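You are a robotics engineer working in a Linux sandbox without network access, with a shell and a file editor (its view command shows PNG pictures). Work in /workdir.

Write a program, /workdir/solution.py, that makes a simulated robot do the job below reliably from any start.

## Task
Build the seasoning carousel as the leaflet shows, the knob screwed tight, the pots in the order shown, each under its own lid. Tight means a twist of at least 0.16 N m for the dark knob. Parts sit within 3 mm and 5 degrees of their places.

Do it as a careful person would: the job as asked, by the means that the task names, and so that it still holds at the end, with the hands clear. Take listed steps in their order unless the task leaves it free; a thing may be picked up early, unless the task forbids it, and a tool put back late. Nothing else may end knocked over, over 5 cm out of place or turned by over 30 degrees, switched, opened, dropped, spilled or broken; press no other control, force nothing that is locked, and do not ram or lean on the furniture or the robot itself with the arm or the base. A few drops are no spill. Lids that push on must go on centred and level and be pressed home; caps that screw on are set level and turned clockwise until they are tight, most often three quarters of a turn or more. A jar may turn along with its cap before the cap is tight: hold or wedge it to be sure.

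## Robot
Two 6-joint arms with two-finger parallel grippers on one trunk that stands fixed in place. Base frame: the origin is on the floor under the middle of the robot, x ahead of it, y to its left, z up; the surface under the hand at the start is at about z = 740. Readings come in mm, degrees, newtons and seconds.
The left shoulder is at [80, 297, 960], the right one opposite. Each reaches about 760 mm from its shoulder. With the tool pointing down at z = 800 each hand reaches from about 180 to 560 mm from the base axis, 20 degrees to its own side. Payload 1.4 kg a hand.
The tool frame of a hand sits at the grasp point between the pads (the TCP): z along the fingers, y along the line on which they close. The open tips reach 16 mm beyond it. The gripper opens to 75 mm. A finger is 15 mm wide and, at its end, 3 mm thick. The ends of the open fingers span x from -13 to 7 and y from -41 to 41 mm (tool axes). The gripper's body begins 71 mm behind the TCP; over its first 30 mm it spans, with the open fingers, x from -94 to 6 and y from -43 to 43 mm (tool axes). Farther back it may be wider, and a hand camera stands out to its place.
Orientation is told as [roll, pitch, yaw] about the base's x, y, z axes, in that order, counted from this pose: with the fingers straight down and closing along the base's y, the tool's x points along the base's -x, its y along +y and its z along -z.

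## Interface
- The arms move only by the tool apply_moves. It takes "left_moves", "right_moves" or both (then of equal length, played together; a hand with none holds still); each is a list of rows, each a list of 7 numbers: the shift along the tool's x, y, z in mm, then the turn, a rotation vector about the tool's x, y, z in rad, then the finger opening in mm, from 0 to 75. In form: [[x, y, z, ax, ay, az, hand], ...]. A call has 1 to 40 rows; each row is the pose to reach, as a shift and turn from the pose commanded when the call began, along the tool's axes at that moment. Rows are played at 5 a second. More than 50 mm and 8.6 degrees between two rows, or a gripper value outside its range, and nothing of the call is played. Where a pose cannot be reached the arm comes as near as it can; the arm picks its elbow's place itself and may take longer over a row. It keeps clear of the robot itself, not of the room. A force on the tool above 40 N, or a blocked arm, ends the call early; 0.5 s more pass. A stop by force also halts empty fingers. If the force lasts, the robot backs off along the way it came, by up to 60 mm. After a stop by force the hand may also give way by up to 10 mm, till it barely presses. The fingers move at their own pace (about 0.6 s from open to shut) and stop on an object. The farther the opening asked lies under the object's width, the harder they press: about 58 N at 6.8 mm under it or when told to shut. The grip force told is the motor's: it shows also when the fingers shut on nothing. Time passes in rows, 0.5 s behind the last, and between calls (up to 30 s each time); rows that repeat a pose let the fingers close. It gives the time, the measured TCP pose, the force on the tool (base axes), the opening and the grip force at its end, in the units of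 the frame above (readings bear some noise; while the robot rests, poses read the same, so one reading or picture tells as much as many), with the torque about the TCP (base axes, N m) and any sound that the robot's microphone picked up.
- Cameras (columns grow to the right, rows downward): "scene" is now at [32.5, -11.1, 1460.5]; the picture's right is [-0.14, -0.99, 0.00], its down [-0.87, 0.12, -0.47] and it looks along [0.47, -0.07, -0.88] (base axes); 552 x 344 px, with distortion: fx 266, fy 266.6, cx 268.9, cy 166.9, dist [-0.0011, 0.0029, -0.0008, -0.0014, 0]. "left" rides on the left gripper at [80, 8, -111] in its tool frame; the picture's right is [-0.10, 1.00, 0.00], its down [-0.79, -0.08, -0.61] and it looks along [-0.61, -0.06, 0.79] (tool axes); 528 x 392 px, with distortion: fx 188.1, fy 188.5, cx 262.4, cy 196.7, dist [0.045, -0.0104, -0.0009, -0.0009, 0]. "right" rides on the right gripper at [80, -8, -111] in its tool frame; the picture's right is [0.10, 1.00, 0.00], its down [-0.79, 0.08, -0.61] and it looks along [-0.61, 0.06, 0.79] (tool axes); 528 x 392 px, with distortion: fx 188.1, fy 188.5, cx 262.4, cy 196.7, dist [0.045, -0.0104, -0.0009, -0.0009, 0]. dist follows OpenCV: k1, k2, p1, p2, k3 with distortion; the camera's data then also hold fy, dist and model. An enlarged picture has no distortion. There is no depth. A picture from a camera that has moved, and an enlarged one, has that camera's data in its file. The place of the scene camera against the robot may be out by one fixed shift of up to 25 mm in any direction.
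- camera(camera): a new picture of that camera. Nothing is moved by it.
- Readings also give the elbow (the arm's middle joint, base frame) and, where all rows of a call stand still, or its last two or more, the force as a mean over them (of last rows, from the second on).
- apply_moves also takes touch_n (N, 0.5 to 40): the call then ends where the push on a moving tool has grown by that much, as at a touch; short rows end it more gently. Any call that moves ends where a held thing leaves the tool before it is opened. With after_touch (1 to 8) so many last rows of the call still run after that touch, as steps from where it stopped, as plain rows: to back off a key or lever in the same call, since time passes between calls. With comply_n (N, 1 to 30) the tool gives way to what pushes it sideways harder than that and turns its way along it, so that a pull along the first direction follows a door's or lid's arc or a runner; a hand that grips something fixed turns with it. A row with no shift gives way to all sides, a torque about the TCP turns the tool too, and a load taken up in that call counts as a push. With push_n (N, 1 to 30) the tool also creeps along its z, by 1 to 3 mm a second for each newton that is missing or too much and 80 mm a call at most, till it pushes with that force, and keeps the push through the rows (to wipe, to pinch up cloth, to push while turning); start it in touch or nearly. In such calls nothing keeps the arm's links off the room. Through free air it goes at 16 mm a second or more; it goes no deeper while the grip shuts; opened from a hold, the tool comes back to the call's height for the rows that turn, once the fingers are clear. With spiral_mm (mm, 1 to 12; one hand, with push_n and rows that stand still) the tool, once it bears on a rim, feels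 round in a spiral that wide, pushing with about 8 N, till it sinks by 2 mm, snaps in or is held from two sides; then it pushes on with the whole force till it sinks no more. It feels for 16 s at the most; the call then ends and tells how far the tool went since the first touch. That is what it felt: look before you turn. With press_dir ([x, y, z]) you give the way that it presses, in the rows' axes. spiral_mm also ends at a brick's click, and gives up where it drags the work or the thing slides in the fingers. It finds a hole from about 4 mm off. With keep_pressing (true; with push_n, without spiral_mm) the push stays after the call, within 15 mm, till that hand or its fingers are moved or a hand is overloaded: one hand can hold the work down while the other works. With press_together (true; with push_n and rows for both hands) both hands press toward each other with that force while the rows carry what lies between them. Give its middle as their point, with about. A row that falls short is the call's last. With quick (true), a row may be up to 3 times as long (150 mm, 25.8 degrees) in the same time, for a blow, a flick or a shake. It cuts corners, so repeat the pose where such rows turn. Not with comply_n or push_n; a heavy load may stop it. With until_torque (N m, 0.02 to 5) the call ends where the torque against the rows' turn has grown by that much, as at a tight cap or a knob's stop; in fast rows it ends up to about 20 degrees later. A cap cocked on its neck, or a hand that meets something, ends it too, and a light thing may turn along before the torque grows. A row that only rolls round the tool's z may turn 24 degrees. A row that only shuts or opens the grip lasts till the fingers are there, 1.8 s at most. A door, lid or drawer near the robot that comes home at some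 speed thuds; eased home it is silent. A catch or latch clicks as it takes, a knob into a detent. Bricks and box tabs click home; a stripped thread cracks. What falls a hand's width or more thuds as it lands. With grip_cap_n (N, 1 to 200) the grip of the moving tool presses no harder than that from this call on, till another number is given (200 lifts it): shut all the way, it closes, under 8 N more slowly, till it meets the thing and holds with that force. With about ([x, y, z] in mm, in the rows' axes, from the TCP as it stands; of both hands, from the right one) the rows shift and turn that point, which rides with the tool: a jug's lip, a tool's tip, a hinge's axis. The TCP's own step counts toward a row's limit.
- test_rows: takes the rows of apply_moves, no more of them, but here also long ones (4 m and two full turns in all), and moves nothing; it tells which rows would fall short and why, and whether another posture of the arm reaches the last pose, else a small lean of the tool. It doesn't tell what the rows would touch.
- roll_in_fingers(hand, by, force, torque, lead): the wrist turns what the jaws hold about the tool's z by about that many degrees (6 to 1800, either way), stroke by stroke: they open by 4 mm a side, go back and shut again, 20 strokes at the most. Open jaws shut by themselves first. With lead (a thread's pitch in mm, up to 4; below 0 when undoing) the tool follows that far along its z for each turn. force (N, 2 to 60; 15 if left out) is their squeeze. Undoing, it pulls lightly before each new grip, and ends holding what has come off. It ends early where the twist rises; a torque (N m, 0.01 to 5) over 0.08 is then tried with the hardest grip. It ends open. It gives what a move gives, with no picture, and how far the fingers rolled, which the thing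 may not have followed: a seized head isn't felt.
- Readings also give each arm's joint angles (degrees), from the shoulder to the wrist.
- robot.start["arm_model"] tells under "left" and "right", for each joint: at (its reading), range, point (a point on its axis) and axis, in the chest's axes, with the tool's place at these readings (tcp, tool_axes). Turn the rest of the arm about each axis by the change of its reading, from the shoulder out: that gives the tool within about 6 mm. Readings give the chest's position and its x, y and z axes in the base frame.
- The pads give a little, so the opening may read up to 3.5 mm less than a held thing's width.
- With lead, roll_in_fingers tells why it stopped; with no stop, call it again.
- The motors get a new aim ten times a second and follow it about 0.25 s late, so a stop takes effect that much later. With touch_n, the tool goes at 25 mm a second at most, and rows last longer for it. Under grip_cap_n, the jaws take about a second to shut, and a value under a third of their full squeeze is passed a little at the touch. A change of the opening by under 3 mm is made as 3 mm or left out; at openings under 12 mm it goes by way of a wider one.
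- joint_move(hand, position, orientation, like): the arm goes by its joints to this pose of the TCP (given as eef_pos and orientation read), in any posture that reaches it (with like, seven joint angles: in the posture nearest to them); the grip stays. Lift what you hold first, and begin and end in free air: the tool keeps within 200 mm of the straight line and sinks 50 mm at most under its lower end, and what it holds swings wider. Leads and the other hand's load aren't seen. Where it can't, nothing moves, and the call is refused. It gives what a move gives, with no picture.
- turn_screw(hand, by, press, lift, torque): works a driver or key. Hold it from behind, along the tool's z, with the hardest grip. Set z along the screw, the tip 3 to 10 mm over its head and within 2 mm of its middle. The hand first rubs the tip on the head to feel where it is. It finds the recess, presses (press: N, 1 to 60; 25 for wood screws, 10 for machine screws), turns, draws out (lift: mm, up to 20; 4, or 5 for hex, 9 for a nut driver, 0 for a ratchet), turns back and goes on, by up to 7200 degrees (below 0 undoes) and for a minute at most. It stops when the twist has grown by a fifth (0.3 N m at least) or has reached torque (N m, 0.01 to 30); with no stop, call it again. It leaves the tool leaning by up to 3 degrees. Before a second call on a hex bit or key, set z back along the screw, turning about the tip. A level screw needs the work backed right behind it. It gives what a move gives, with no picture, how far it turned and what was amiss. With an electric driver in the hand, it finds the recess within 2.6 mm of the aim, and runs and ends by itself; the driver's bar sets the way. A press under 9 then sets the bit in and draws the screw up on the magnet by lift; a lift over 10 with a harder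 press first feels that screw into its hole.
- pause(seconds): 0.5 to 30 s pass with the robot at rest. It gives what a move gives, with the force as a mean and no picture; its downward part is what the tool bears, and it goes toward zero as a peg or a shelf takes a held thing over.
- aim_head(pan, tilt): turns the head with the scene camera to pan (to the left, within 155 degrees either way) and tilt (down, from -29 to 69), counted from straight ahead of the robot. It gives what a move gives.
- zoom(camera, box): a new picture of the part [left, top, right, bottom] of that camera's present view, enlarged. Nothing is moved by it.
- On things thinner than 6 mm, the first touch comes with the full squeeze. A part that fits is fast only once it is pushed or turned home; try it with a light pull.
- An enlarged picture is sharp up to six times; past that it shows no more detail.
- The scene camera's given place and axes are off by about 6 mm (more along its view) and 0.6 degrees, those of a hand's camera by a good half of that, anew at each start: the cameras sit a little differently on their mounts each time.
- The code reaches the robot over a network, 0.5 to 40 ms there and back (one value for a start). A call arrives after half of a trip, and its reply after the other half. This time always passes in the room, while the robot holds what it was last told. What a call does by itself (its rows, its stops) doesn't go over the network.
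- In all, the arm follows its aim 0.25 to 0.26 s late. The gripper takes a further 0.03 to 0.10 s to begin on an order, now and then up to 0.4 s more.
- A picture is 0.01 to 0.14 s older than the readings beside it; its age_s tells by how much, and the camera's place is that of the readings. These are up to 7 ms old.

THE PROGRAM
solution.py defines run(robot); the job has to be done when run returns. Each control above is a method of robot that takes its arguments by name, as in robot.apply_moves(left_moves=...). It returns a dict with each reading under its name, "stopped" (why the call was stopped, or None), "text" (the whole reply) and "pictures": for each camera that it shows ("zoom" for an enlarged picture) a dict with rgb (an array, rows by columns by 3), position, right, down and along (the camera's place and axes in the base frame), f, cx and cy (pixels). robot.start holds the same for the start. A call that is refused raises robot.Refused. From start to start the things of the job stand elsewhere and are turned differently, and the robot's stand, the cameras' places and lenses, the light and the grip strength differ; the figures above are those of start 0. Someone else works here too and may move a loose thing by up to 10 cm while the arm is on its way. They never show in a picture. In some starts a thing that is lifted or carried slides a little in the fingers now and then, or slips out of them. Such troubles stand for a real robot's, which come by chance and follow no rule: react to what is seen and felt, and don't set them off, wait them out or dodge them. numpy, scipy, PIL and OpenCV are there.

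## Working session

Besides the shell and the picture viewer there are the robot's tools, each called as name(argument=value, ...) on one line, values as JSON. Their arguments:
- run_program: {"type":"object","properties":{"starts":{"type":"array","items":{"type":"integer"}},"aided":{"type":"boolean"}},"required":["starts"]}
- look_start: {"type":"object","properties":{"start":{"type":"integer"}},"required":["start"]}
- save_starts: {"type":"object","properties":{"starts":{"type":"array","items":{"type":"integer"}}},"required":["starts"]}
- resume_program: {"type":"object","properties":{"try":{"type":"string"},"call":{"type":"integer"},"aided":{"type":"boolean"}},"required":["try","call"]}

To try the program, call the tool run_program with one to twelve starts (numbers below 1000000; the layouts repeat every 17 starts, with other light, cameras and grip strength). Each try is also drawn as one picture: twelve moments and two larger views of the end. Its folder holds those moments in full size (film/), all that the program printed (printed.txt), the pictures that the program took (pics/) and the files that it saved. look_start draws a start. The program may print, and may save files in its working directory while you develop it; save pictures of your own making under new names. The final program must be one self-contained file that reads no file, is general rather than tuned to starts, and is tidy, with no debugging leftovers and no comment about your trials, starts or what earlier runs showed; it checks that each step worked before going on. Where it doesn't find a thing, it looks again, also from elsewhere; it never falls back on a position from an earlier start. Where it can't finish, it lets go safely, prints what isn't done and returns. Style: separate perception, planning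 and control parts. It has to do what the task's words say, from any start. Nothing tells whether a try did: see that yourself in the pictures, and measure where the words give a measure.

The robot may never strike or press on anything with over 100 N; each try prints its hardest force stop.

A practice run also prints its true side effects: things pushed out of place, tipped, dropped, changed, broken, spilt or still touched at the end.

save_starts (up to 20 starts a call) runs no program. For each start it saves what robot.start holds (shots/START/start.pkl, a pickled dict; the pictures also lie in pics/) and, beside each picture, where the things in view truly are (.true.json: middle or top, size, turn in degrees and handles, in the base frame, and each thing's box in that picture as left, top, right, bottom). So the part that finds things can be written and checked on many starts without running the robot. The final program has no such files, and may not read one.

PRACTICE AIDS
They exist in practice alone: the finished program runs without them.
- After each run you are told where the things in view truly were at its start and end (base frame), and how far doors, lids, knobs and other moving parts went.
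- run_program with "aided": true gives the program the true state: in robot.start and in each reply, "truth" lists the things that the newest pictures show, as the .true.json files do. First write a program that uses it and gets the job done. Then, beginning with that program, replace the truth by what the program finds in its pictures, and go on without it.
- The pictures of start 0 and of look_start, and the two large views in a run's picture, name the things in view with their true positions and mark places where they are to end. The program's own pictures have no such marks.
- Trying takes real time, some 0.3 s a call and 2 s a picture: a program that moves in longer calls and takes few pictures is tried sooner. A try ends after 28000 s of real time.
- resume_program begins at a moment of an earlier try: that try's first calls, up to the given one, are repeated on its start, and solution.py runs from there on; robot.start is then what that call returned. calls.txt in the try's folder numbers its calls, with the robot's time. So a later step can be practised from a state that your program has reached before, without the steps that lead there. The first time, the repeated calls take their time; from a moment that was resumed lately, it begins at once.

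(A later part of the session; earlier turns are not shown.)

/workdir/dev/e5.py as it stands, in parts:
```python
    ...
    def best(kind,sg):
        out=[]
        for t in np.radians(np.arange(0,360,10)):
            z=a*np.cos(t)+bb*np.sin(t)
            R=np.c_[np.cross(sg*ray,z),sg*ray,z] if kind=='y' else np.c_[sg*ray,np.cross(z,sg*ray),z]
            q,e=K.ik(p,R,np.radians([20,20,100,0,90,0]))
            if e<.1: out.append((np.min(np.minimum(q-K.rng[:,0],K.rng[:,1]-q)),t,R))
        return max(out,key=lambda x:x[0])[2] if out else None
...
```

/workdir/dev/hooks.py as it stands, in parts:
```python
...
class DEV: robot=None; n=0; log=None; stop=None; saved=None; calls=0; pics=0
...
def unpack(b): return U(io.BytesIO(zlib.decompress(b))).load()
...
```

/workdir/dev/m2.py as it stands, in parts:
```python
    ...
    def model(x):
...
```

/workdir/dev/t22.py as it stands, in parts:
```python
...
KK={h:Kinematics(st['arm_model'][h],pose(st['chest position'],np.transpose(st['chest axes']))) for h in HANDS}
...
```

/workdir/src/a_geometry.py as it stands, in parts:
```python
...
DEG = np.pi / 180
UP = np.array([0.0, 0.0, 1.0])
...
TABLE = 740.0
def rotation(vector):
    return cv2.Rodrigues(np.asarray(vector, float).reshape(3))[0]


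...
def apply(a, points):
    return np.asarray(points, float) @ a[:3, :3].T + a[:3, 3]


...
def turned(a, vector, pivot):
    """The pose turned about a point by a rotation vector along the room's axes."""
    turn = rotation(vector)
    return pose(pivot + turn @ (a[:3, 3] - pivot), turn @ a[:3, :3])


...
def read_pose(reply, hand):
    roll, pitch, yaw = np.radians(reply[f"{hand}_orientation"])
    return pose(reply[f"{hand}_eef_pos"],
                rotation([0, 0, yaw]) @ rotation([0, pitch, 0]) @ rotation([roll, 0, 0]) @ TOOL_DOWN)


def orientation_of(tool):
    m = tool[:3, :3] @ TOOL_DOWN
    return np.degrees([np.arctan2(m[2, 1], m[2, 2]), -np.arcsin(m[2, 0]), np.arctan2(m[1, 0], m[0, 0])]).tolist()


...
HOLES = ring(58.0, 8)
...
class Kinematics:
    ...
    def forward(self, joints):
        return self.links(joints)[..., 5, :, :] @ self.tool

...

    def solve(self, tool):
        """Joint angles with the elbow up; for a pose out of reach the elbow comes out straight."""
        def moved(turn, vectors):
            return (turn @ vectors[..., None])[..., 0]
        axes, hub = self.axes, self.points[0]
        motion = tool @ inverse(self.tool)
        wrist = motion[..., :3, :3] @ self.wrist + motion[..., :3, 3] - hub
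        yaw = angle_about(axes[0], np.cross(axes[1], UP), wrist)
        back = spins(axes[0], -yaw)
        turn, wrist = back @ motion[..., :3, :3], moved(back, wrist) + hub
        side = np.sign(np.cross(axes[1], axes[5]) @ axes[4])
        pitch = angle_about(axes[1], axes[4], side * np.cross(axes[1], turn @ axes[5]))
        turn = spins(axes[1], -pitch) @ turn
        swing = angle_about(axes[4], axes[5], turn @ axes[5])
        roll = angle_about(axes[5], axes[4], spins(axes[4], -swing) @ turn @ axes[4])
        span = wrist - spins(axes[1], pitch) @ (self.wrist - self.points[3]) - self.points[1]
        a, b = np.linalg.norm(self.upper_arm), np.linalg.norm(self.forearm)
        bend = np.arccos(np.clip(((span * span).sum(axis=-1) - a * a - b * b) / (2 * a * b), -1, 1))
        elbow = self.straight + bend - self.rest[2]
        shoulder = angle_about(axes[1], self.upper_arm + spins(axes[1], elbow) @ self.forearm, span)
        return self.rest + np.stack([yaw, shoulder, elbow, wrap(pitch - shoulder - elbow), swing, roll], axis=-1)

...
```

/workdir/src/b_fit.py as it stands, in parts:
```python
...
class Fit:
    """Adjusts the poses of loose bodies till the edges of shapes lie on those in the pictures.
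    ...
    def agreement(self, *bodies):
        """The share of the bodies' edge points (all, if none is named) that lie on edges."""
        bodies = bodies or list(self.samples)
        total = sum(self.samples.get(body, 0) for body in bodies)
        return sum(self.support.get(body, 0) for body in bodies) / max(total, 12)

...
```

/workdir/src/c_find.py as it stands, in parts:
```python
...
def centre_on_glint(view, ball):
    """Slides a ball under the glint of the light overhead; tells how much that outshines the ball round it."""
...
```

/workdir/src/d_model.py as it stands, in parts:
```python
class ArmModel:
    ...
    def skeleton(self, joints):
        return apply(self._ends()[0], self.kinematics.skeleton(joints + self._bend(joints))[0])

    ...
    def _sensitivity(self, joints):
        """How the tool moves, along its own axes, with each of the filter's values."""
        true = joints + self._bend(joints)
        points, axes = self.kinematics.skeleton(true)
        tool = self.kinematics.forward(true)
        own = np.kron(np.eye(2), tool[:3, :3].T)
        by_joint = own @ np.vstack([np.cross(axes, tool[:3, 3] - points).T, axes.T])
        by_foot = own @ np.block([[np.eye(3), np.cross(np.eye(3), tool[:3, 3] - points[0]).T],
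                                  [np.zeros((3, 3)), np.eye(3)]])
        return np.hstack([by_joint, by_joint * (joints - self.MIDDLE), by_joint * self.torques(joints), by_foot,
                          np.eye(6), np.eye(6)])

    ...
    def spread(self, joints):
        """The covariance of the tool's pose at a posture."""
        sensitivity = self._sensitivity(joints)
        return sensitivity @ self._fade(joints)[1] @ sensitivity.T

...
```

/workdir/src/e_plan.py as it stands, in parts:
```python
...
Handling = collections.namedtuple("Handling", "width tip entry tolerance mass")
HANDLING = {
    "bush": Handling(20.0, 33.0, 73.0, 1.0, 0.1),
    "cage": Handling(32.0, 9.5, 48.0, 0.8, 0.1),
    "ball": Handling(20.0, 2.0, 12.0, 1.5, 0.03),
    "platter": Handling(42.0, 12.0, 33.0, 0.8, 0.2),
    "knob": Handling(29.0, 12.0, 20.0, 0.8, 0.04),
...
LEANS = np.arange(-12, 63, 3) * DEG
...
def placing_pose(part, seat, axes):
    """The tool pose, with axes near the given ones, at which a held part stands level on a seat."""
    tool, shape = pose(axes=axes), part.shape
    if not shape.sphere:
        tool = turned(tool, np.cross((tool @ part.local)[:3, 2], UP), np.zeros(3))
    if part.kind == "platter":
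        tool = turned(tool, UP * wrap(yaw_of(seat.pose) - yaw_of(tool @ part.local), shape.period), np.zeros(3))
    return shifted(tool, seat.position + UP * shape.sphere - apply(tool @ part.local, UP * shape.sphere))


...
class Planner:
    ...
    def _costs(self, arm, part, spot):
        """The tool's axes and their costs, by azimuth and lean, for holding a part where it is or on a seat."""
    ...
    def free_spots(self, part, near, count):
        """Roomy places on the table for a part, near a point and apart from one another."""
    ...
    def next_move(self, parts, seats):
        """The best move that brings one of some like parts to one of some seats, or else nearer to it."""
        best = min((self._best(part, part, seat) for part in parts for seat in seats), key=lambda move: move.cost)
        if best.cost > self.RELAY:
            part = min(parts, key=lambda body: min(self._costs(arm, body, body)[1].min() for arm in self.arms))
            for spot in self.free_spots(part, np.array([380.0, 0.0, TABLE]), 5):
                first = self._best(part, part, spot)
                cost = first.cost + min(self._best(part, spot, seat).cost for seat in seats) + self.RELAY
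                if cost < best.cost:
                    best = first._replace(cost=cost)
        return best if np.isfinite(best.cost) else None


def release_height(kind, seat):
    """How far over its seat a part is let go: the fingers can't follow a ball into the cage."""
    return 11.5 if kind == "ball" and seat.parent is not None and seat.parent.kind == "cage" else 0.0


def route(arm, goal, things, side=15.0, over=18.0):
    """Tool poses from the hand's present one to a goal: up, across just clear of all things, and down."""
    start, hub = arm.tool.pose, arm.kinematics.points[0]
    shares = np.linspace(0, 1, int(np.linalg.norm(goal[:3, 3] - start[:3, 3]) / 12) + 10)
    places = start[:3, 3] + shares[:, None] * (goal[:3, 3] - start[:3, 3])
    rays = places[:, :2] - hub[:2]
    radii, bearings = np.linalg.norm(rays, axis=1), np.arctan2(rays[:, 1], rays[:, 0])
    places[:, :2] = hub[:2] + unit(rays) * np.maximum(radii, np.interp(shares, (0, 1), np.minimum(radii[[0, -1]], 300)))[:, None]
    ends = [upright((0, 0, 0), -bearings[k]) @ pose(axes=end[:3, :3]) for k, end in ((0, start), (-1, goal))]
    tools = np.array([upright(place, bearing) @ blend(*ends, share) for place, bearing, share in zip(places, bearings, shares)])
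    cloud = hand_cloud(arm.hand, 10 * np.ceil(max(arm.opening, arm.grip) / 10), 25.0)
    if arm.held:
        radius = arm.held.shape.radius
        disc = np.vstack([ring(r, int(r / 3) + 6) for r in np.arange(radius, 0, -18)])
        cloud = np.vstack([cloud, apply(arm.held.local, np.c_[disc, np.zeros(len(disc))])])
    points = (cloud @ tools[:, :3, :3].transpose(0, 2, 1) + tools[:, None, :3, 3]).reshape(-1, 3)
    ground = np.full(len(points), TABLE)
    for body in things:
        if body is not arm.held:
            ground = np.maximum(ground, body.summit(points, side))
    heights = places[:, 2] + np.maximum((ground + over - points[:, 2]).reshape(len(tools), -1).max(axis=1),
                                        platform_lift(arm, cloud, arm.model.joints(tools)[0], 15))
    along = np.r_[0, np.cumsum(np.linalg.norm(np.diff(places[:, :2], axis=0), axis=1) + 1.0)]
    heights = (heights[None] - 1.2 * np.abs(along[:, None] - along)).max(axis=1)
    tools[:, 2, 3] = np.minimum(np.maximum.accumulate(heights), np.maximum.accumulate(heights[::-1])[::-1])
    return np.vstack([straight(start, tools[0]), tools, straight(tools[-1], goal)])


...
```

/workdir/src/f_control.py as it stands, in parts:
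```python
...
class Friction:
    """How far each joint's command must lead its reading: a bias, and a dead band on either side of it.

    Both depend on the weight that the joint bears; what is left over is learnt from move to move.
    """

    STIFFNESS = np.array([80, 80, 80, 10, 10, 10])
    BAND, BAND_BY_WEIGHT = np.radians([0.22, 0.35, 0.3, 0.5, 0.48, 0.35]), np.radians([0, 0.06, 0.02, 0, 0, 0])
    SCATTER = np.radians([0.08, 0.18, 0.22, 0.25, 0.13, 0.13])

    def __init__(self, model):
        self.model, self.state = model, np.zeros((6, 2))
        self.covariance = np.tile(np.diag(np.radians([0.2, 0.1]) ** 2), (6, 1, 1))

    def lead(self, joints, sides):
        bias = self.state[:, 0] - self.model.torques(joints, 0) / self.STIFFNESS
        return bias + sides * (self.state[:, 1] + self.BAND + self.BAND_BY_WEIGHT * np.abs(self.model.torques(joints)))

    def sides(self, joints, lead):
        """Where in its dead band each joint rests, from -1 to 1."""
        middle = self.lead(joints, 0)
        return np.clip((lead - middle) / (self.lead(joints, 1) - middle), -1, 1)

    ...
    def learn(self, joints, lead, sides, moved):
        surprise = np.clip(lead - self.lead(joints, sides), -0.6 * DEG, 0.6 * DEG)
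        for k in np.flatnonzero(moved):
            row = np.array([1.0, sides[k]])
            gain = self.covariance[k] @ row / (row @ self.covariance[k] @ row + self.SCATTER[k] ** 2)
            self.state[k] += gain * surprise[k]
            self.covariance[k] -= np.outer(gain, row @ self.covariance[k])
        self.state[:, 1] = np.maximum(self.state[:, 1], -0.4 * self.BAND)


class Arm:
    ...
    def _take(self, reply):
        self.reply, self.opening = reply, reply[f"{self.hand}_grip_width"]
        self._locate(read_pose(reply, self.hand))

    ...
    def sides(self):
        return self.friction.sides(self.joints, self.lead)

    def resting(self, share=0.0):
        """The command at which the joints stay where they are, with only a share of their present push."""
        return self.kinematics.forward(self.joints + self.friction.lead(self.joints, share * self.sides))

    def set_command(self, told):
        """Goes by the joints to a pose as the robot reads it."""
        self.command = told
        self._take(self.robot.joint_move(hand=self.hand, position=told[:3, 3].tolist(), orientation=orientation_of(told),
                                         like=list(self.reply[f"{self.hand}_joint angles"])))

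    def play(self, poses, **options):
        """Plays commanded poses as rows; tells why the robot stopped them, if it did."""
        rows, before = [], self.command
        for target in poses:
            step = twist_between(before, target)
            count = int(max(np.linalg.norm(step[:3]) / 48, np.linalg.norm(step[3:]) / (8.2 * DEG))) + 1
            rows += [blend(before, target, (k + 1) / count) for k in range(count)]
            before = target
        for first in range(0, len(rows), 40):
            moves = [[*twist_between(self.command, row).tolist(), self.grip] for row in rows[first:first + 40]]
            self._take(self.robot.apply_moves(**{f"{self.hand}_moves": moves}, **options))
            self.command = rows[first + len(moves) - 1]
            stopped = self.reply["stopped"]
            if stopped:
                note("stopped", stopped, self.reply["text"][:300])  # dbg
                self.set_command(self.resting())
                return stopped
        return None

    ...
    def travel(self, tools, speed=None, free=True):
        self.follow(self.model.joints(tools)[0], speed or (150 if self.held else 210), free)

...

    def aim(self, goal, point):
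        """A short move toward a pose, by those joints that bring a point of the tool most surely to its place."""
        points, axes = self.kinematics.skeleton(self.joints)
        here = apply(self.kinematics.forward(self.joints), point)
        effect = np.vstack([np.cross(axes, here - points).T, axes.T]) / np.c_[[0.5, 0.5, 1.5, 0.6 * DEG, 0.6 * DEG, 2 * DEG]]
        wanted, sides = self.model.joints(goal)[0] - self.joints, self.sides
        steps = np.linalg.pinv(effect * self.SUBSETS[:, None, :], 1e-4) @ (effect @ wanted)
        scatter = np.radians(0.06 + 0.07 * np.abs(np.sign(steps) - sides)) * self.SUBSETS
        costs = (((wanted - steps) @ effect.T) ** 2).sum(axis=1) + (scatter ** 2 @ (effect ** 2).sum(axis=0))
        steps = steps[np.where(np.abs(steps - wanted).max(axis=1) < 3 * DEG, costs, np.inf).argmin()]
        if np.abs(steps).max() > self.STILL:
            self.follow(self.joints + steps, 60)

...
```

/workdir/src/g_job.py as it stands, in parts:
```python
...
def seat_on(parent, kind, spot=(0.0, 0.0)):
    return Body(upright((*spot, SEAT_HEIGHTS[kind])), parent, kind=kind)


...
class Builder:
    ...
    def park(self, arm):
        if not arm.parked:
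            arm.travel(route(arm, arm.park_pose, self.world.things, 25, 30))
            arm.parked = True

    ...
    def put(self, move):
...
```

```bash
cd /workdir && cat >> dev/t22.py <<'EOF'
print()
K=KK['left']
for lo,hi in((0,15),(15,25),(25,35),(35,50),(50,70),(70,180)):
    S=[r for r in rows if lo<=(r['q'][2]-K.straight)/DEG<hi]
    out=[]
    for j in (1,2,3):
      for sg in(1,-1):
        L=[r['lead'][j] for r in S if r['sides'][j]==sg and not r['idle'][j] and r['dq'][j]*sg>.1]
        out.append('%3d %5.2f +-%.2f'%(len(L),np.mean(L),np.std(L)) if L else ' '*16)
    print(lo,hi,'\t',*out)
for r in rows:
    if r['f'].endswith('17') and not r['idle'][2] and r['n']<8: print(r['h'][0],str(r['kind'])[:4].ljust(4),r['n'],'bend %.0f'%((r['q'][2]-K.straight)/DEG),'want',r['want'][1:4],'dq',r['dq'][1:4],'lead0',r['lead0'][1:4],'lead',r['lead'][1:4])
EOF
OMP_NUM_THREADS=1 python dev/t22.py runs/015_start* | tail -n +56 | cut -c1-170 | head -70
```

```text
0 15 	   2  0.85 +-0.21                                     3 -0.66 +-0.40                                  
15 25 	  23  1.23 +-0.53   3 -1.19 +-0.46   9  0.42 +-0.98  24 -0.79 +-1.03  12  0.24 +-0.42  18 -0.46 +-0.67
25 35 	  47  0.96 +-0.30  36 -1.55 +-0.38  50  0.50 +-0.65  29 -0.66 +-0.64  20  0.50 +-0.47  70 -0.61 +-0.45
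35 50 	  36  0.95 +-0.28  19 -1.32 +-0.20  28  0.61 +-0.44  24 -0.55 +-0.50  28  0.48 +-0.30  43 -0.55 +-0.37
50 70 	  26  0.94 +-0.19  25 -1.22 +-0.20  25  0.51 +-0.36  19 -0.66 +-0.32  20  0.59 +-0.28  41 -0.57 +-0.32
70 180 	  73  0.74 +-0.19  31 -1.04 +-0.29  50  0.50 +-0.24  36 -0.60 +-0.30  40  0.57 +-0.26  90 -0.61 +-0.25
l None 5 bend 27 want [ 0.    3.75 -3.91] dq [ 0.95  3.78 -3.66] lead0 [ 1.26 -1.01  0.93] lead [ 0.31  0.09 -0.26]
l None 4 bend 28 want [ 0.    2.13 -2.56] dq [ 0.1   0.64 -1.01] lead0 [-1.26  0.1  -0.24] lead [-1.36  1.58 -1.71]
l None 4 bend 29 want [ 0.    1.27 -1.36] dq [-0.53  1.94 -1.63] lead0 [-1.36  1.58 -1.71] lead [-0.82 -0.33 -0.03]
l bush 5 bend 61 want [ 0.    4.57 -5.35] dq [ 0.01  3.49 -4.36] lead0 [-0.87 -1.11  1.  ] lead [-0.87  1.08 -1.07]
l bush 4 bend 62 want [ 0.    1.11 -1.04] dq [-0.04  0.3  -0.48] lead0 [-0.87  1.08 -1.07] lead [-0.83  1.09 -0.87]
l bush 4 bend 62 want [ 0.    0.9  -0.65] dq [-0.04  0.17 -0.13] lead0 [-0.83  1.09 -0.87] lead [-0.79  1.2  -0.99]
l bush 4 bend 63 want [ 0.    0.8  -0.54] dq [-0.09  0.91 -0.53] lead0 [-0.77  1.09 -0.92] lead [-0.68  0.51 -0.61]
l None 5 bend 68 want [-3.07 -2.9   6.04] dq [-2.97 -2.79  5.76] lead0 [ 0.53  0.13 -0.88] lead [-1.01 -0.9   0.88]
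l None 4 bend 27 want [0.   0.47 0.  ] dq [ 0.45  0.76 -0.48] lead0 [ 1.38 -0.45 -0.48] lead [0.93 0.14 0.  ]
l None 4 bend 28 want [-0.81  0.39  0.  ] dq [-0.71  1.31 -0.36] lead0 [0.93 0.14 0.  ] lead [-1.27 -0.62  0.38]
l None 4 bend 26 want [-0.28 -0.49  0.  ] dq [-0.24 -1.78  0.99] lead0 [-1.27 -0.62  0.38] lead [-1.26  0.14 -0.61]
l None 5 bend 30 want [ 0.    4.01 -4.38] dq [-0.67  3.77 -4.31] lead0 [-1.45  0.36 -0.63] lead [-0.78  0.42 -0.68]
l cage 5 bend 90 want [ 2.7   1.34 -3.46] dq [ 3.01  1.16 -3.19] lead0 [ 1.31  0.13 -0.6 ] lead [ 0.91  0.41 -0.97]
l None 5 bend 88 want [-3.29 -2.14  5.48] dq [-3.17 -2.39  5.06] lead0 [ 0.26 -0.2  -0.91] lead [-1.2  -0.62  0.85]
l None 4 bend 83 want [-1.14  1.8  -1.46] dq [-1.23  1.33 -1.1 ] lead0 [ 0.43 -0.23 -0.29] lead [-1.07  0.69 -0.92]
l None 5 bend 85 want [ 1.8   1.33 -3.06] dq [ 1.9   1.54 -3.24] lead0 [-1.09  0.75 -0.96] lead [ 0.87  0.21 -0.46]
l ball 3 bend 50 want [-0.45  0.48  0.  ] dq [-0.27  0.19 -0.4 ] lead0 [ 0.55  0.24 -0.89] lead [-1.58  0.78 -0.48]
l ball 4 bend 52 want [ 0.    1.3  -1.04] dq [-0.44  1.39 -1.36] lead0 [-1.58  0.78 -0.48] lead [-1.14  0.51 -0.56]
l ball 4 bend 52 want [ 0.    0.75 -0.47] dq [-0.22  0.82 -0.7 ] lead0 [-1.14  0.51 -0.56] lead [-0.91  0.51 -0.58]
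l None 5 bend 49 want [-2.5  -3.05  5.59] dq [-2.46 -3.35  5.51] lead0 [-0.79  0.18 -0.35] lead [-1.51 -0.33  0.61]
l None 4 bend 120 want [ 2.34  1.43 -4.7 ] dq [ 2.44  1.13 -4.4 ] lead0 [ 0.63 -0.1  -0.62] lead [ 0.6   0.58 -0.79]
l None 4 bend 120 want [ 1.64  0.75 -2.52] dq [ 1.7   0.37 -1.97] lead0 [ 0.6   0.58 -0.79] lead [ 0.61  0.78 -1.12]
l ball 4 bend 34 want [0.   0.79 0.  ] dq [ 0.36  1.01 -0.47] lead0 [ 0.97  0.2  -0.33] lead [0.61 0.47 0.15]
l ball 4 bend 35 want [-0.8   0.49  0.  ] dq [-0.58  1.1  -0.19] lead0 [0.61 0.47 0.15] lead [-1.68 -0.02  0.35]
l None 5 bend 30 want [-1.62 -4.39  6.04] dq [-1.8  -4.76  6.26] lead0 [0.2  0.02 0.  ] lead [-1.37 -0.16  0.26]
r None 4 bend 53 want [-1.42  3.16 -2.35] dq [-0.98  2.77 -1.77] lead0 [ 0.77  0.09 -0.73] lead [-1.55  0.69 -1.09]
r ball 4 bend 49 want [0.   0.34 0.  ] dq [ 0.16  0.33 -0.17] lead0 [ 0.98 -0.17 -0.09] lead [0.83 0.44 0.09]
r None 5 bend 46 want [-2.4  -3.13  5.57] dq [-2.73 -3.11  5.74] lead0 [ 0.4  -0.02  0.36] lead [-1.14 -0.5   0.43]
l None 4 bend 38 want [-0.    3.41 -3.92] dq [-0.05  2.83 -4.  ] lead0 [ 0.36  0.76 -1.63] lead [ 0.42  0.71 -0.76]
l None 4 bend 38 want [0.   0.67 0.  ] dq [-0.01  0.8  -0.58] lead0 [ 0.42  0.71 -0.76] lead [ 0.43  0.31 -0.17]
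l None 4 bend 40 want [ 0.    2.01 -2.07] dq [ 0.07  1.15 -1.64] lead0 [ 0.43  0.31 -0.17] lead [ 0.36  1.25 -1.24]
l None 4 bend 41 want [ 0.    0.73 -0.34] dq [-0.15  1.26 -1.1 ] lead0 [ 0.36  1.25 -1.24] lead [ 0.51  0.03 -0.16]
l ball 4 bend 72 want [-0.33  2.09 -3.05] dq [-0.59  2.3  -2.83] lead0 [-1.19 -0.38  0.21] lead [-0.91  0.34 -0.87]
l None 5 bend 69 want [-3.17 -2.5   5.71] dq [-3.08 -2.55  5.73] lead0 [-0.68  0.1  -0.4 ] lead [-1.14 -0.51  0.36]
l None 5 bend 115 want [ 2.77  1.57 -4.08] dq [ 2.71  1.85 -4.4 ] lead0 [-0.75  0.88 -0.95] lead [ 0.75  0.38 -0.51]
l ball 4 bend 68 want [ 0.    0.78 -0.36] dq [ 0.13  1.14 -0.85] lead0 [ 0.94  0.11 -0.68] lead [ 0.81  0.2  -0.19]
l ball 4 bend 68 want [ 0.    0.94 -1.36] dq [ 0.01  0.59 -1.21] lead0 [-1.21  0.22 -0.21] lead [-1.22  0.74 -0.69]
l None 5 bend 66 want [-3.03 -2.61  5.67] dq [-2.87 -2.63  5.5 ] lead0 [-0.84  0.28 -0.41] lead [-1.29 -0.48  0.65]
r ball 4 bend 34 want [-1.17  3.1  -1.29] dq [-0.8   2.58 -0.66] lead0 [ 0.52  0.34 -0.43] lead [-1.96  1.1  -1.1 ]
r ball 4 bend 36 want [ 0.    1.28 -1.85] dq [-0.13  1.31 -1.59] lead0 [-1.48  0.41 -0.38] lead [-1.34  0.88 -0.85]
r None 5 bend 34 want [-1.81 -4.01  5.84] dq [-2.57 -2.68  4.82] lead0 [-0.72  0.23 -0.18] lead [-0.91 -1.51  1.34]
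l None 4 bend 30 want [-1.63  3.06 -2.69] dq [-1.24  2.26 -2.73] lead0 [ 0.41  0.81 -1.69] lead [-1.7   1.37 -1.06]
l None 3 bend 31 want [-0.39  0.81  0.  ] dq [-0.66  1.36 -0.66] lead0 [-1.7   1.37 -1.06] lead [-1.23  0.35 -0.39]
l None 4 bend 31 want [-0.81  0.45  0.  ] dq [-0.17 -0.08  0.77] lead0 [ 0.27  0.57 -0.39] lead [-2.11  1.22 -1.15]
l ball 3 bend 33 want [-1.65  3.22 -1.8 ] dq [-0.77  1.88 -0.82] lead0 [ 0.63  0.46 -0.4 ] lead [-2.38  2.22 -1.58]
l ball 3 bend 34 want [ 0.    0.84 -1.06] dq [-1.    0.85 -0.77] lead0 [-2.38  2.23 -1.57] lead [-1.39  1.14 -1.05]
l ball 4 bend 36 want [ 0.    1.98 -1.87] dq [-0.23  1.96 -1.81] lead0 [-1.39  1.14 -1.05] lead [-1.16  1.18 -0.88]
l None 5 bend 33 want [-1.74 -4.17  5.94] dq [-2.29 -3.33  5.21] lead0 [-1.15  0.46 -0.49] lead [-1.17 -0.95  0.94]
l None 4 bend 30 want [ 0.   -0.43  1.35] dq [ 0.09 -0.1   0.51] lead0 [ 0.95 -0.22 -0.07] lead [ 0.86 -0.65  1.29]
l None 3 bend 30 want [ 0.   -0.54  1.03] dq [ 0.06 -0.43  0.67] lead0 [ 0.86 -0.65  1.29] lead [ 0.8  -0.56  1.01]
l ball 3 bend 34 want [ 0.    0.54 -0.36] dq [ 0.09  0.96 -0.76] lead0 [ 0.63  0.37 -1.37] lead [ 0.55  0.33 -0.33]
l ball 4 bend 37 want [-0.89  2.75 -2.64] dq [-1.28  2.64 -2.36] lead0 [-1.71  0.45 -0.4 ] lead [-1.2   0.67 -0.9 ]
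l ball 4 bend 37 want [ 0.    0.91 -0.97] dq [-0.15  0.3  -0.47] lead0 [-1.2   0.67 -0.9 ] lead [-1.05  1.2  -1.18]
l ball 4 bend 38 want [ 0.    0.91 -0.74] dq [-0.09  1.15 -1.04] lead0 [-1.05  1.2  -1.18] lead [-0.95  0.51 -0.48]
l None 5 bend 32 want [-2.02 -3.65  5.7 ] dq [-1.31 -5.53  6.93] lead0 [-0.88  0.3  -0.39] lead [-2.16  1.18 -0.57]
r None 5 bend 24 want [ 2.85 -2.22  0.  ] dq [ 2.96 -2.53  1.23] lead0 [ 1.31 -1.43  1.21] lead [ 0.9  -0.36 -0.02]
r None 4 bend 25 want [ 0.    0.11 -1.16] dq [ 0.13  1.4  -1.52] lead0 [ 0.9  -0.36 -0.02] lead [ 0.77 -0.58 -0.  ]
r None 4 bend 23 want [ 0.   -1.14  0.  ] dq [ 0.53 -2.05  0.16] lead0 [ 0.77 -0.58 -0.  ] lead [ 0.24  0.27 -0.16]
r None 3 bend 26 want [-2.09  3.89 -2.25] dq [-1.39  2.84 -0.84] lead0 [ 0.24  0.27 -0.16] lead [-2.13  1.53 -1.6 ]
r None 4 bend 29 want [ 0.    2.65 -4.36] dq [-0.22  2.17 -3.42] lead0 [-1.72  0.59 -0.96] lead [-1.5   1.17 -1.33]
r None 4 bend 30 want [ 0.    1.11 -1.53] dq [-0.07  1.24 -1.42] lead0 [-1.5   1.17 -1.33] lead [-1.42  0.69 -0.67]
r None 4 bend 30 want [ 0.   -0.81  0.  ] dq [ 0.07 -0.6  -0.82] lead0 [ 0.7   0.32 -1.02] lead [ 0.63 -0.6  -0.2 ]
r None 4 bend 29 want [ 0.67 -1.8   2.13] dq [ 0.55 -1.31  1.79] lead0 [ 0.63 -0.6  -0.2 ] lead [ 0.91 -0.93  0.9 ]
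r plat 4 bend 72 want [ 0.   -0.12  0.  ] dq [ 0.05 -0.21 -0.12] lead0 [ 0.78 -0.34 -0.46] lead [ 0.73 -0.27 -0.35]
```

```bash
cd /workdir && cat dev/t20.py; cat > dev/hk.py <<'EOF'
from tools import *
import types
exec(open('/workdir/dev/hooks.py').read().split('_run=run')[0])
class R0: t=0
DEV.robot=R0();DEV.log=sys.stdout
def undump(f):
    o=unpack(open(f,'rb').read())
    for v in o[2]: v.image=v.image.astype(np.float32)
    return o
EOF
cat > dev/t23.py <<'EOF'
from hk import *
for run in sys.argv[1:]:
  for f in sorted(glob.glob(run+'/d_*.bin')):
    job,arm,views,loose=undump(f);w=job.world
    if w.cage.parent is not w.base or w.platter.parent is not None or arm.held or w.cage not in loose: continue
    v=views[0];fit=Fit(views,w.things,{arm.tool:arm.model.spread(arm.joints),**loose},reaches=(12,9,6,4,3,2,2))
    out=[]
    for h in HOLES:
        s=seat_on(w.cage,'ball',h);real=[b for b in w.balls if np.linalg.norm(b.position-s.position)<5]
        others=[b for b in w.things if b not in real]
        f2=Fit([v],[s],{s:[.3,.3,.3,0,0,0]},others,reaches=(2,2));p=s.position
        g=centre_on_glint(v,s)
        out.append('%s %2d %.2f g%.1f %.0f'%('B' if real else '-',f2.samples.get(s,0),f2.agreement(),g,np.linalg.norm(s.position-p)))
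    print(f[-8:-4],' | '.join(out))
EOF
OMP_NUM_THREADS=1 python dev/t23.py runs/015_start17 runs/015_start21 runs/015_start23
```

```text
exec(open('dev/t19.py').read().split('for S in G:')[0])
for S in G[:2]:
    c=np.array([l[3] for l in S])/D;q=np.array([l[4] for l in S])/D;f=fitplay(c,q)
    pred=np.clip(q[:-1],c[1:]-f[:,2],c[1:]-f[:,1]);R=q[1:]-pred
    print(np.corrcoef(R.T))
    X=np.c_[np.diff(c,axis=0),np.ones(len(R))];B=np.linalg.lstsq(X,R,rcond=None)[0];print('B',B.T);print(R.std(0),(R-X@B).std(0))
    if S is G[1]:
        for k in range(1,26): print(S[k][1],S[k][2],'dc',(c[k]-c[k-1])[1:4],'dq',(q[k]-q[k-1])[1:4],'e',(c[k]-q[k])[1:4],'cart',jac(S[k][3])@R[k-1]*D*np.r_[1e3,1e3,1e3,1/D,1/D,1/D])
0087 -  4 0.17 g1.0 9 | -  6 0.08 g1.0 8 | -  9 0.08 g1.0 7 | -  0 0.00 g0.6 10 | -  0 0.00 g0.9 10 | - 10 0.29 g1.1 7 | -  7 0.04 g1.0 10 | -  7 0.12 g1.0 7
0110 -  0 0.00 g1.2 10 | -  4 0.17 g0.9 10 | B  7 0.58 g1.9 7 | -  9 0.67 g1.0 7 | -  9 0.50 g0.7 10 | -  8 0.58 g0.9 10 | -  7 0.17 g1.0 10 | -  5 0.08 g1.3 10
0129 -  7 0.08 g1.1 10 | -  7 0.25 g1.1 10 | B  8 0.42 g2.4 1 | -  9 0.42 g0.8 10 | - 10 0.75 g1.0 8 | -  9 0.67 g0.4 10 | B  7 0.58 g2.2 8 | -  0 0.00 g0.7 10
0151 -  0 0.00 g1.1 10 | -  0 0.00 g2.1 7 | B  4 0.25 g2.2 1 | -  0 0.00 g1.0 8 | -  0 0.00 g0.9 10 | B  7 0.50 g1.8 8 | B  7 0.24 g0.8 7 | -  7 0.17 g1.0 10
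0171 -  0 0.00 g1.1 7 | -  0 0.00 g1.3 10 | B  7 0.50 g2.4 2 | -  7 0.33 g0.7 10 | B  7 0.58 g2.4 8 | B  0 0.00 g0.8 9 | B  0 0.00 g0.6 10 | -  7 0.25 g1.2 10
0188 -  7 0.25 g1.1 10 | -  0 0.00 g0.8 8 | B  0 0.00 g1.9 7 | B  7 0.42 g2.4 8 | B  7 0.33 g2.4 0 | B  7 0.33 g2.6 0 | B  5 0.33 g2.5 1 | -  0 0.00 g1.0 7
0209 -  0 0.00 g0.6 10 | -  7 0.25 g1.1 10 | B  5 0.33 g2.9 1 | B  6 0.33 g2.7 1 | B  8 0.50 g2.6 0 | B 10 0.50 g2.7 0 | B  9 0.50 g2.6 0 | B  7 0.58 g1.6 7
0234 -  7 0.25 g1.0 10 | B  7 0.58 g2.3 8 | B  9 0.75 g1.6 7 | B 12 1.00 g2.4 1 | B  0 0.00 g1.0 10 | B 10 0.42 g2.4 1 | B  8 0.58 g2.7 1 | B  7 0.33 g2.8 1
0256 B  6 0.50 g2.1 8 | B  8 0.58 g2.4 8 | B 11 0.75 g2.3 1 | B  0 0.00 g0.7 10 | B  0 0.00 g1.0 8 | B  7 0.50 g1.0 10 | B  9 0.50 g2.6 1 | B  7 0.42 g2.5 0
0085 -  4 0.17 g0.5 10 | -  7 0.17 g1.1 10 | -  8 0.17 g0.9 10 | - 10 0.50 g0.7 10 | - 11 0.50 g1.0 7 | -  8 0.17 g0.9 10 | -  7 0.17 g1.0 10 | -  0 0.00 g0.8 10
0104 -  0 0.00 g1.1 10 | -  0 0.00 g1.1 10 | -  7 0.17 g1.0 10 | -  7 0.25 g0.7 10 | B  7 0.58 g2.2 8 | -  0 0.00 g0.9 10 | -  0 0.00 g0.4 10 | -  7 0.25 g1.1 8
0125 -  0 0.00 g1.3 9 | -  5 0.08 g0.8 10 | B  7 0.50 g1.6 7 | -  8 0.67 g1.0 7 | B  9 0.13 g2.6 0 | -  8 0.25 g0.9 10 | -  7 0.17 g1.0 10 | -  5 0.17 g1.4 10
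0144 -  5 0.08 g1.1 10 | -  7 0.25 g1.1 10 | B  8 0.42 g2.5 0 | - 10 0.50 g0.8 10 | B 10 0.83 g2.7 0 | -  9 0.67 g0.5 10 | B  7 0.50 g1.8 6 | -  0 0.00 g0.6 10
0163 -  0 0.00 g0.8 10 | -  7 0.17 g1.1 10 | B  7 0.33 g2.3 1 | -  8 0.33 g0.8 10 | B  8 0.33 g2.5 0 | B  7 0.58 g2.0 7 | B  7 0.50 g2.1 8 | -  0 0.00 g0.8 9
0182 -  7 0.17 g1.2 10 | B  7 0.58 g2.6 9 | B  8 0.67 g1.6 7 | - 12 1.00 g1.0 7 | B  6 0.48 g1.0 10 | B 11 0.67 g2.3 1 | B  8 0.17 g2.5 1 | -  4 0.08 g1.5 10
0200 -  6 0.17 g1.1 8 | B  4 0.17 g0.8 10 | B  0 0.00 g1.6 8 | B  7 0.33 g2.4 6 | B  7 0.33 g2.4 1 | B  7 0.33 g2.2 0 | B  7 0.42 g2.0 0 | -  0 0.00 g1.1 9
0221 -  5 0.17 g0.8 7 | B  0 0.00 g2.2 2 | B  4 0.25 g2.5 2 | B  6 0.42 g2.5 1 | B  8 0.50 g2.7 0 | B  9 0.39 g2.6 1 | B  8 0.50 g2.6 0 | B  6 0.50 g1.9 9
0238 B  7 0.42 g2.2 6 | B  8 0.67 g2.1 8 | B 11 0.67 g2.5 1 | B  0 0.00 g0.7 10 | B  0 0.00 g1.0 7 | B  8 0.25 g2.0 0 | B  9 0.50 g2.7 1 | B  7 0.50 g2.6 1
0099 -  0 0.00 g0.7 10 | -  6 0.08 g1.1 9 | -  8 0.08 g1.1 8 | - 13 0.31 g0.5 10 | - 15 0.33 g1.1 7 | - 12 0.33 g0.9 10 | -  7 0.17 g1.4 7 | -  7 0.25 g1.1 7
0120 -  0 0.00 g1.3 8 | -  0 0.00 g1.0 8 | -  5 0.08 g1.0 10 | -  7 0.25 g0.9 10 | B  7 0.58 g2.7 9 | -  0 0.00 g0.7 10 | -  0 0.00 g1.5 10 | -  0 0.00 g1.1 10
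0137 B  6 0.50 g2.4 8 | -  8 0.42 g0.9 10 | - 11 0.83 g0.9 10 | -  0 0.00 g1.0 10 | B  0 0.00 g0.8 10 | -  0 0.00 g1.0 10 | - 10 0.67 g0.7 10 | -  7 0.50 g0.9 10
0159 B  5 0.33 g2.4 1 | -  0 0.00 g1.0 10 | B  7 0.58 g1.9 8 | -  9 0.75 g0.7 10 | B 11 0.73 g2.4 0 | -  9 0.58 g0.9 10 | -  7 0.25 g1.0 10 | -  6 0.08 g1.2 10
0181 B  6 0.42 g2.7 1 | -  7 0.17 g1.2 10 | B  9 0.75 g2.7 1 | - 10 0.42 g0.8 10 | B 12 0.75 g2.7 1 | -  9 0.75 g0.9 8 | B  7 0.50 g2.5 9 | -  0 0.00 g0.7 9
0200 B  7 0.42 g2.2 1 | -  7 0.08 g1.0 8 | B  7 0.33 g0.8 10 | B  7 0.58 g2.5 8 | B  7 0.33 g0.9 10 | -  0 0.00 g1.1 7 | B  7 0.33 g2.5 2 | -  0 0.00 g1.3 8
0224 B  7 0.50 g2.6 1 | -  6 0.17 g1.1 10 | B  9 0.67 g2.7 0 | B  7 0.33 g1.6 10 | B  0 0.00 g1.0 10 | - 11 0.92 g1.1 8 | B  9 0.75 g2.0 8 | B  7 0.50 g2.2 8
0249 B  6 0.25 g2.2 3 | B  7 0.58 g1.0 7 | B  9 0.56 g0.9 9 | B 10 0.58 g2.4 1 | B  8 0.58 g2.1 0 | -  7 0.17 g1.1 7 | B  0 0.00 g1.0 10 | B  7 0.33 g2.4 3
0275 B  8 0.67 g2.1 2 | B 12 0.92 g2.0 1 | B  9 0.67 g1.0 10 | B 15 0.61 g2.0 1 | B 12 0.97 g2.7 8 | B  8 0.67 g0.8 10 | B  7 0.50 g2.7 2 | B  0 0.00 g0.6 10
```

```bash
cd /workdir && cp -r src src_v1 && python - <<'EOF'
import re
def sub(f,a,b,n=1):
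    s=open(f).read(); assert s.count(a)>=1,(f,a); open(f,'w').write(s.replace(a,b) if n==0 else s.replace(a,b,n))
# planner
f='src/e_plan.py'
sub(f,'"bush": Handling(20.0, 33.0, 73.0, 1.0, 0.1)','"bush": Handling(20.0, 33.0, 73.0, 1.0, 0.12)')
sub(f,'48.0, 0.8, 0.1)','48.0, 0.8, 0.11)')
sub(f,'33.0, 0.8, 0.2)','33.0, 0.8, 0.35)')
sub(f,'''    if part.kind == "platter":
        tool = turned(tool, UP * wrap''','''    if part.kind == "platter" and seat.parent:
        tool = turned(tool, UP * wrap''')
sub(f,'''        return best if np.isfinite(best.cost) else None

''','''        return best if np.isfinite(best.cost) else None

    def set_aside(self, move):
        """The move that sets a held part down on the table instead, with the grip that the hand has."""
        arm, part, moves = move.arm, move.part, []
        lean = np.abs(np.sin(LEANS) + move.put[2, 0]).argmin()
        for spot in self.free_spots(part, np.array([450.0, 200.0 * arm.side, TABLE]), 12):
            axes, costs = (table[:, lean] for table in self._costs(arm, part, spot))
            moves.append(move._replace(cost=costs.min(), put=axes[costs.argmin()], seat=spot))
        return min(moves, key=lambda option: option.cost, default=move)

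    def stroke(self, part):
        """The best hand for turning a part clockwise where it stands, and the tool's axes along one stroke."""
        options = []
        for arm, count in itertools.product(self.arms, range(4, 15)):
            axes, costs = self._costs(arm, part, part)
            worst = np.max([np.roll(costs, k, axis=0) for k in range(count + 1)], axis=0)
            first, lean = np.unravel_index(worst.argmin(), worst.shape)
            sweep = [rotation(-UP * angle) @ axes[first, lean] for angle in np.arange(10 * count + 1, step=5) * DEG]
            options.append((worst.min() + 15 / count, arm, np.array(sweep)))
        cost, arm, sweep = min(options, key=lambda option: option[0])
        return (arm, sweep) if np.isfinite(cost) else None

''')
sub(f,'''    ground = np.full(len(points), TABLE)
''','''    ground = np.full(len(points), TABLE + floor)
''')
sub(f,'''def route(arm, goal, things, side=15.0, over=18.0):
    """Tool poses from the hand's present one to a goal: up, across just clear of all things, and down."""''','''def route(arm, goal, things, side=15.0, over=18.0, floor=34.0):
    """Tool poses from the hand's present one to a goal: up, across just clear of all things, and down.

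    The floor keeps the hand over small things that may have been moved since they were last seen.
    """''')
f='src/f_control.py'
sub(f,'''    BAND, BAND_BY_WEIGHT = np.radians([0.22, 0.35, 0.3, 0.5, 0.48, 0.35]), np.radians([0, 0.06, 0.02, 0, 0, 0])
    SCATTER = np.radians([0.08, 0.18, 0.22, 0.25, 0.13, 0.13])
''','''    BIAS = np.radians([0, -0.18, -0.04, 0, 0, 0])
    BAND, BAND_BY_WEIGHT = np.radians([[0.22, 0.2, 0.3, 0.45, 0.48, 0.36], [0, 0.078, 0.04, 0.15, 0, 0]])
    SCATTER, TOOL_SCATTER = np.radians([0.06, 0.12, 0.12, 0.18, 0.12, 0.12]), 0.9
''')
sub(f,'self.model, self.state = model, np.zeros((6, 2))','self.model, self.state = model, np.c_[self.BIAS, np.zeros(6)]')
sub(f,'''        for k in np.flatnonzero(moved):
            row = np.array([1.0, sides[k]])
            gain = self.covariance[k] @ row / (row @ self.covariance[k] @ row + self.SCATTER[k] ** 2)
''','''        by_shift = np.linalg.pinv(self.model.kinematics.jacobian(joints))[:, :3]
        scatter = self.SCATTER ** 2 + ((self.TOOL_SCATTER * by_shift) ** 2).sum(axis=1)
        for k in np.flatnonzero(moved):
            row = np.array([1.0, sides[k]])
            gain = self.covariance[k] @ row / (row @ self.covariance[k] @ row + scatter[k])
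''')
sub(f,'''        points, axes = self.kinematics.skeleton(self.joints)
        here = apply(self.kinematics.forward(self.joints), point)
        effect = np.vstack([np.cross(axes, here - points).T, axes.T]) / np.c_[[0.5, 0.5, 1.5, 0.6 * DEG, 0.6 * DEG, 2 * DEG]]
''','''        effect = self.kinematics.jacobian(self.joints, point) / np.c_[[0.5, 0.5, 1.5, 0.6 * DEG, 0.6 * DEG, 2 * DEG]]
''')
sub(f,'''        self.command = told
        self._take(self.robot.joint_move(hand=self.hand, position=told[:3, 3].tolist(), orientation=orientation_of(told),
                                         like=list(self.reply[f"{self.hand}_joint angles"])))
''','''        self._take(self.robot.joint_move(hand=self.hand, position=told[:3, 3].tolist(), orientation=orientation_of(told),
                                         like=list(self.reply[f"{self.hand}_joint angles"])))
        self.command = told
''')
sub(f,'''                self.set_command(self.resting())
                return stopped
''','''                self.command = read_pose(self.reply, self.hand)
                self.set_command(self.resting())
                return stopped
''')
sub(f,'''    def aim(self, goal, point):''','''    def park(self, things):
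        if not self.parked:
            self.travel(route(self, self.park_pose, things, 25, 30))
            self.parked = True

    def twist(self, point):
        """The torque, in N m, with which the hand turns clockwise about the plumb line through a point."""
        lever = (self.tool.position - point) / 1000
        return (self.reply[f"{self.hand}_torque"] + np.cross(lever, self.reply[f"{self.hand}_force"]))[2]

    def aim(self, goal, point):''')
f='src/a_geometry.py'
sub(f,'''    def solve(self, tool):''','''    def jacobian(self, joints, point=(0, 0, 0)):
        """How a point of the tool shifts and turns, along the room's axes, with each joint."""
        points, axes = self.skeleton(joints)
        return np.vstack([np.cross(axes, apply(self.forward(joints), point) - points).T, axes.T])

    def solve(self, tool):''')
f='src/d_model.py'
sub(f,'''        points, axes = self.kinematics.skeleton(true)
        tool = self.kinematics.forward(true)
        own = np.kron(np.eye(2), tool[:3, :3].T)
        by_joint = own @ np.vstack([np.cross(axes, tool[:3, 3] - points).T, axes.T])
        by_foot = own @ np.block([[np.eye(3), np.cross(np.eye(3), tool[:3, 3] - points[0]).T],
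''','''        tool = self.kinematics.forward(true)
        own = np.kron(np.eye(2), tool[:3, :3].T)
        by_joint = own @ self.kinematics.jacobian(true)
        by_foot = own @ np.block([[np.eye(3), np.cross(np.eye(3), tool[:3, 3] - self.kinematics.points[0]).T],
''')
EOF
grep -n "def \|^class " src/c_find.py
```

```text
3:def stitch(tiles):
23:class Finder:
28:    def __init__(self, view, known):
34:    def explain(self, body):
43:    def rest_height(self, spots, shape):
52:    def proposals(self, shape, postures, count):
84:    def find(self, wanted, postures):
112:def centre_on_glint(view, ball):
125:def resting_spread(place, sideways, turn=0.05, height=0.0):
134:class Look:
137:    def __init__(self, pixels):
146:    def suits(self, kind):
154:class Palette:
157:    def __init__(self, view):
165:    def look(self, body, others):
173:    def blobs(self, colour, rows):
183:def read_leaflet(view):
202:class World:
205:    def __init__(self):
206:        def part(kind, name=None, colour=None):
217:    def things(self):
221:    def missing(self):
225:    def forget(body):
228:    def update(self, view, camera_spread):
230:        def settle(reaches):
```

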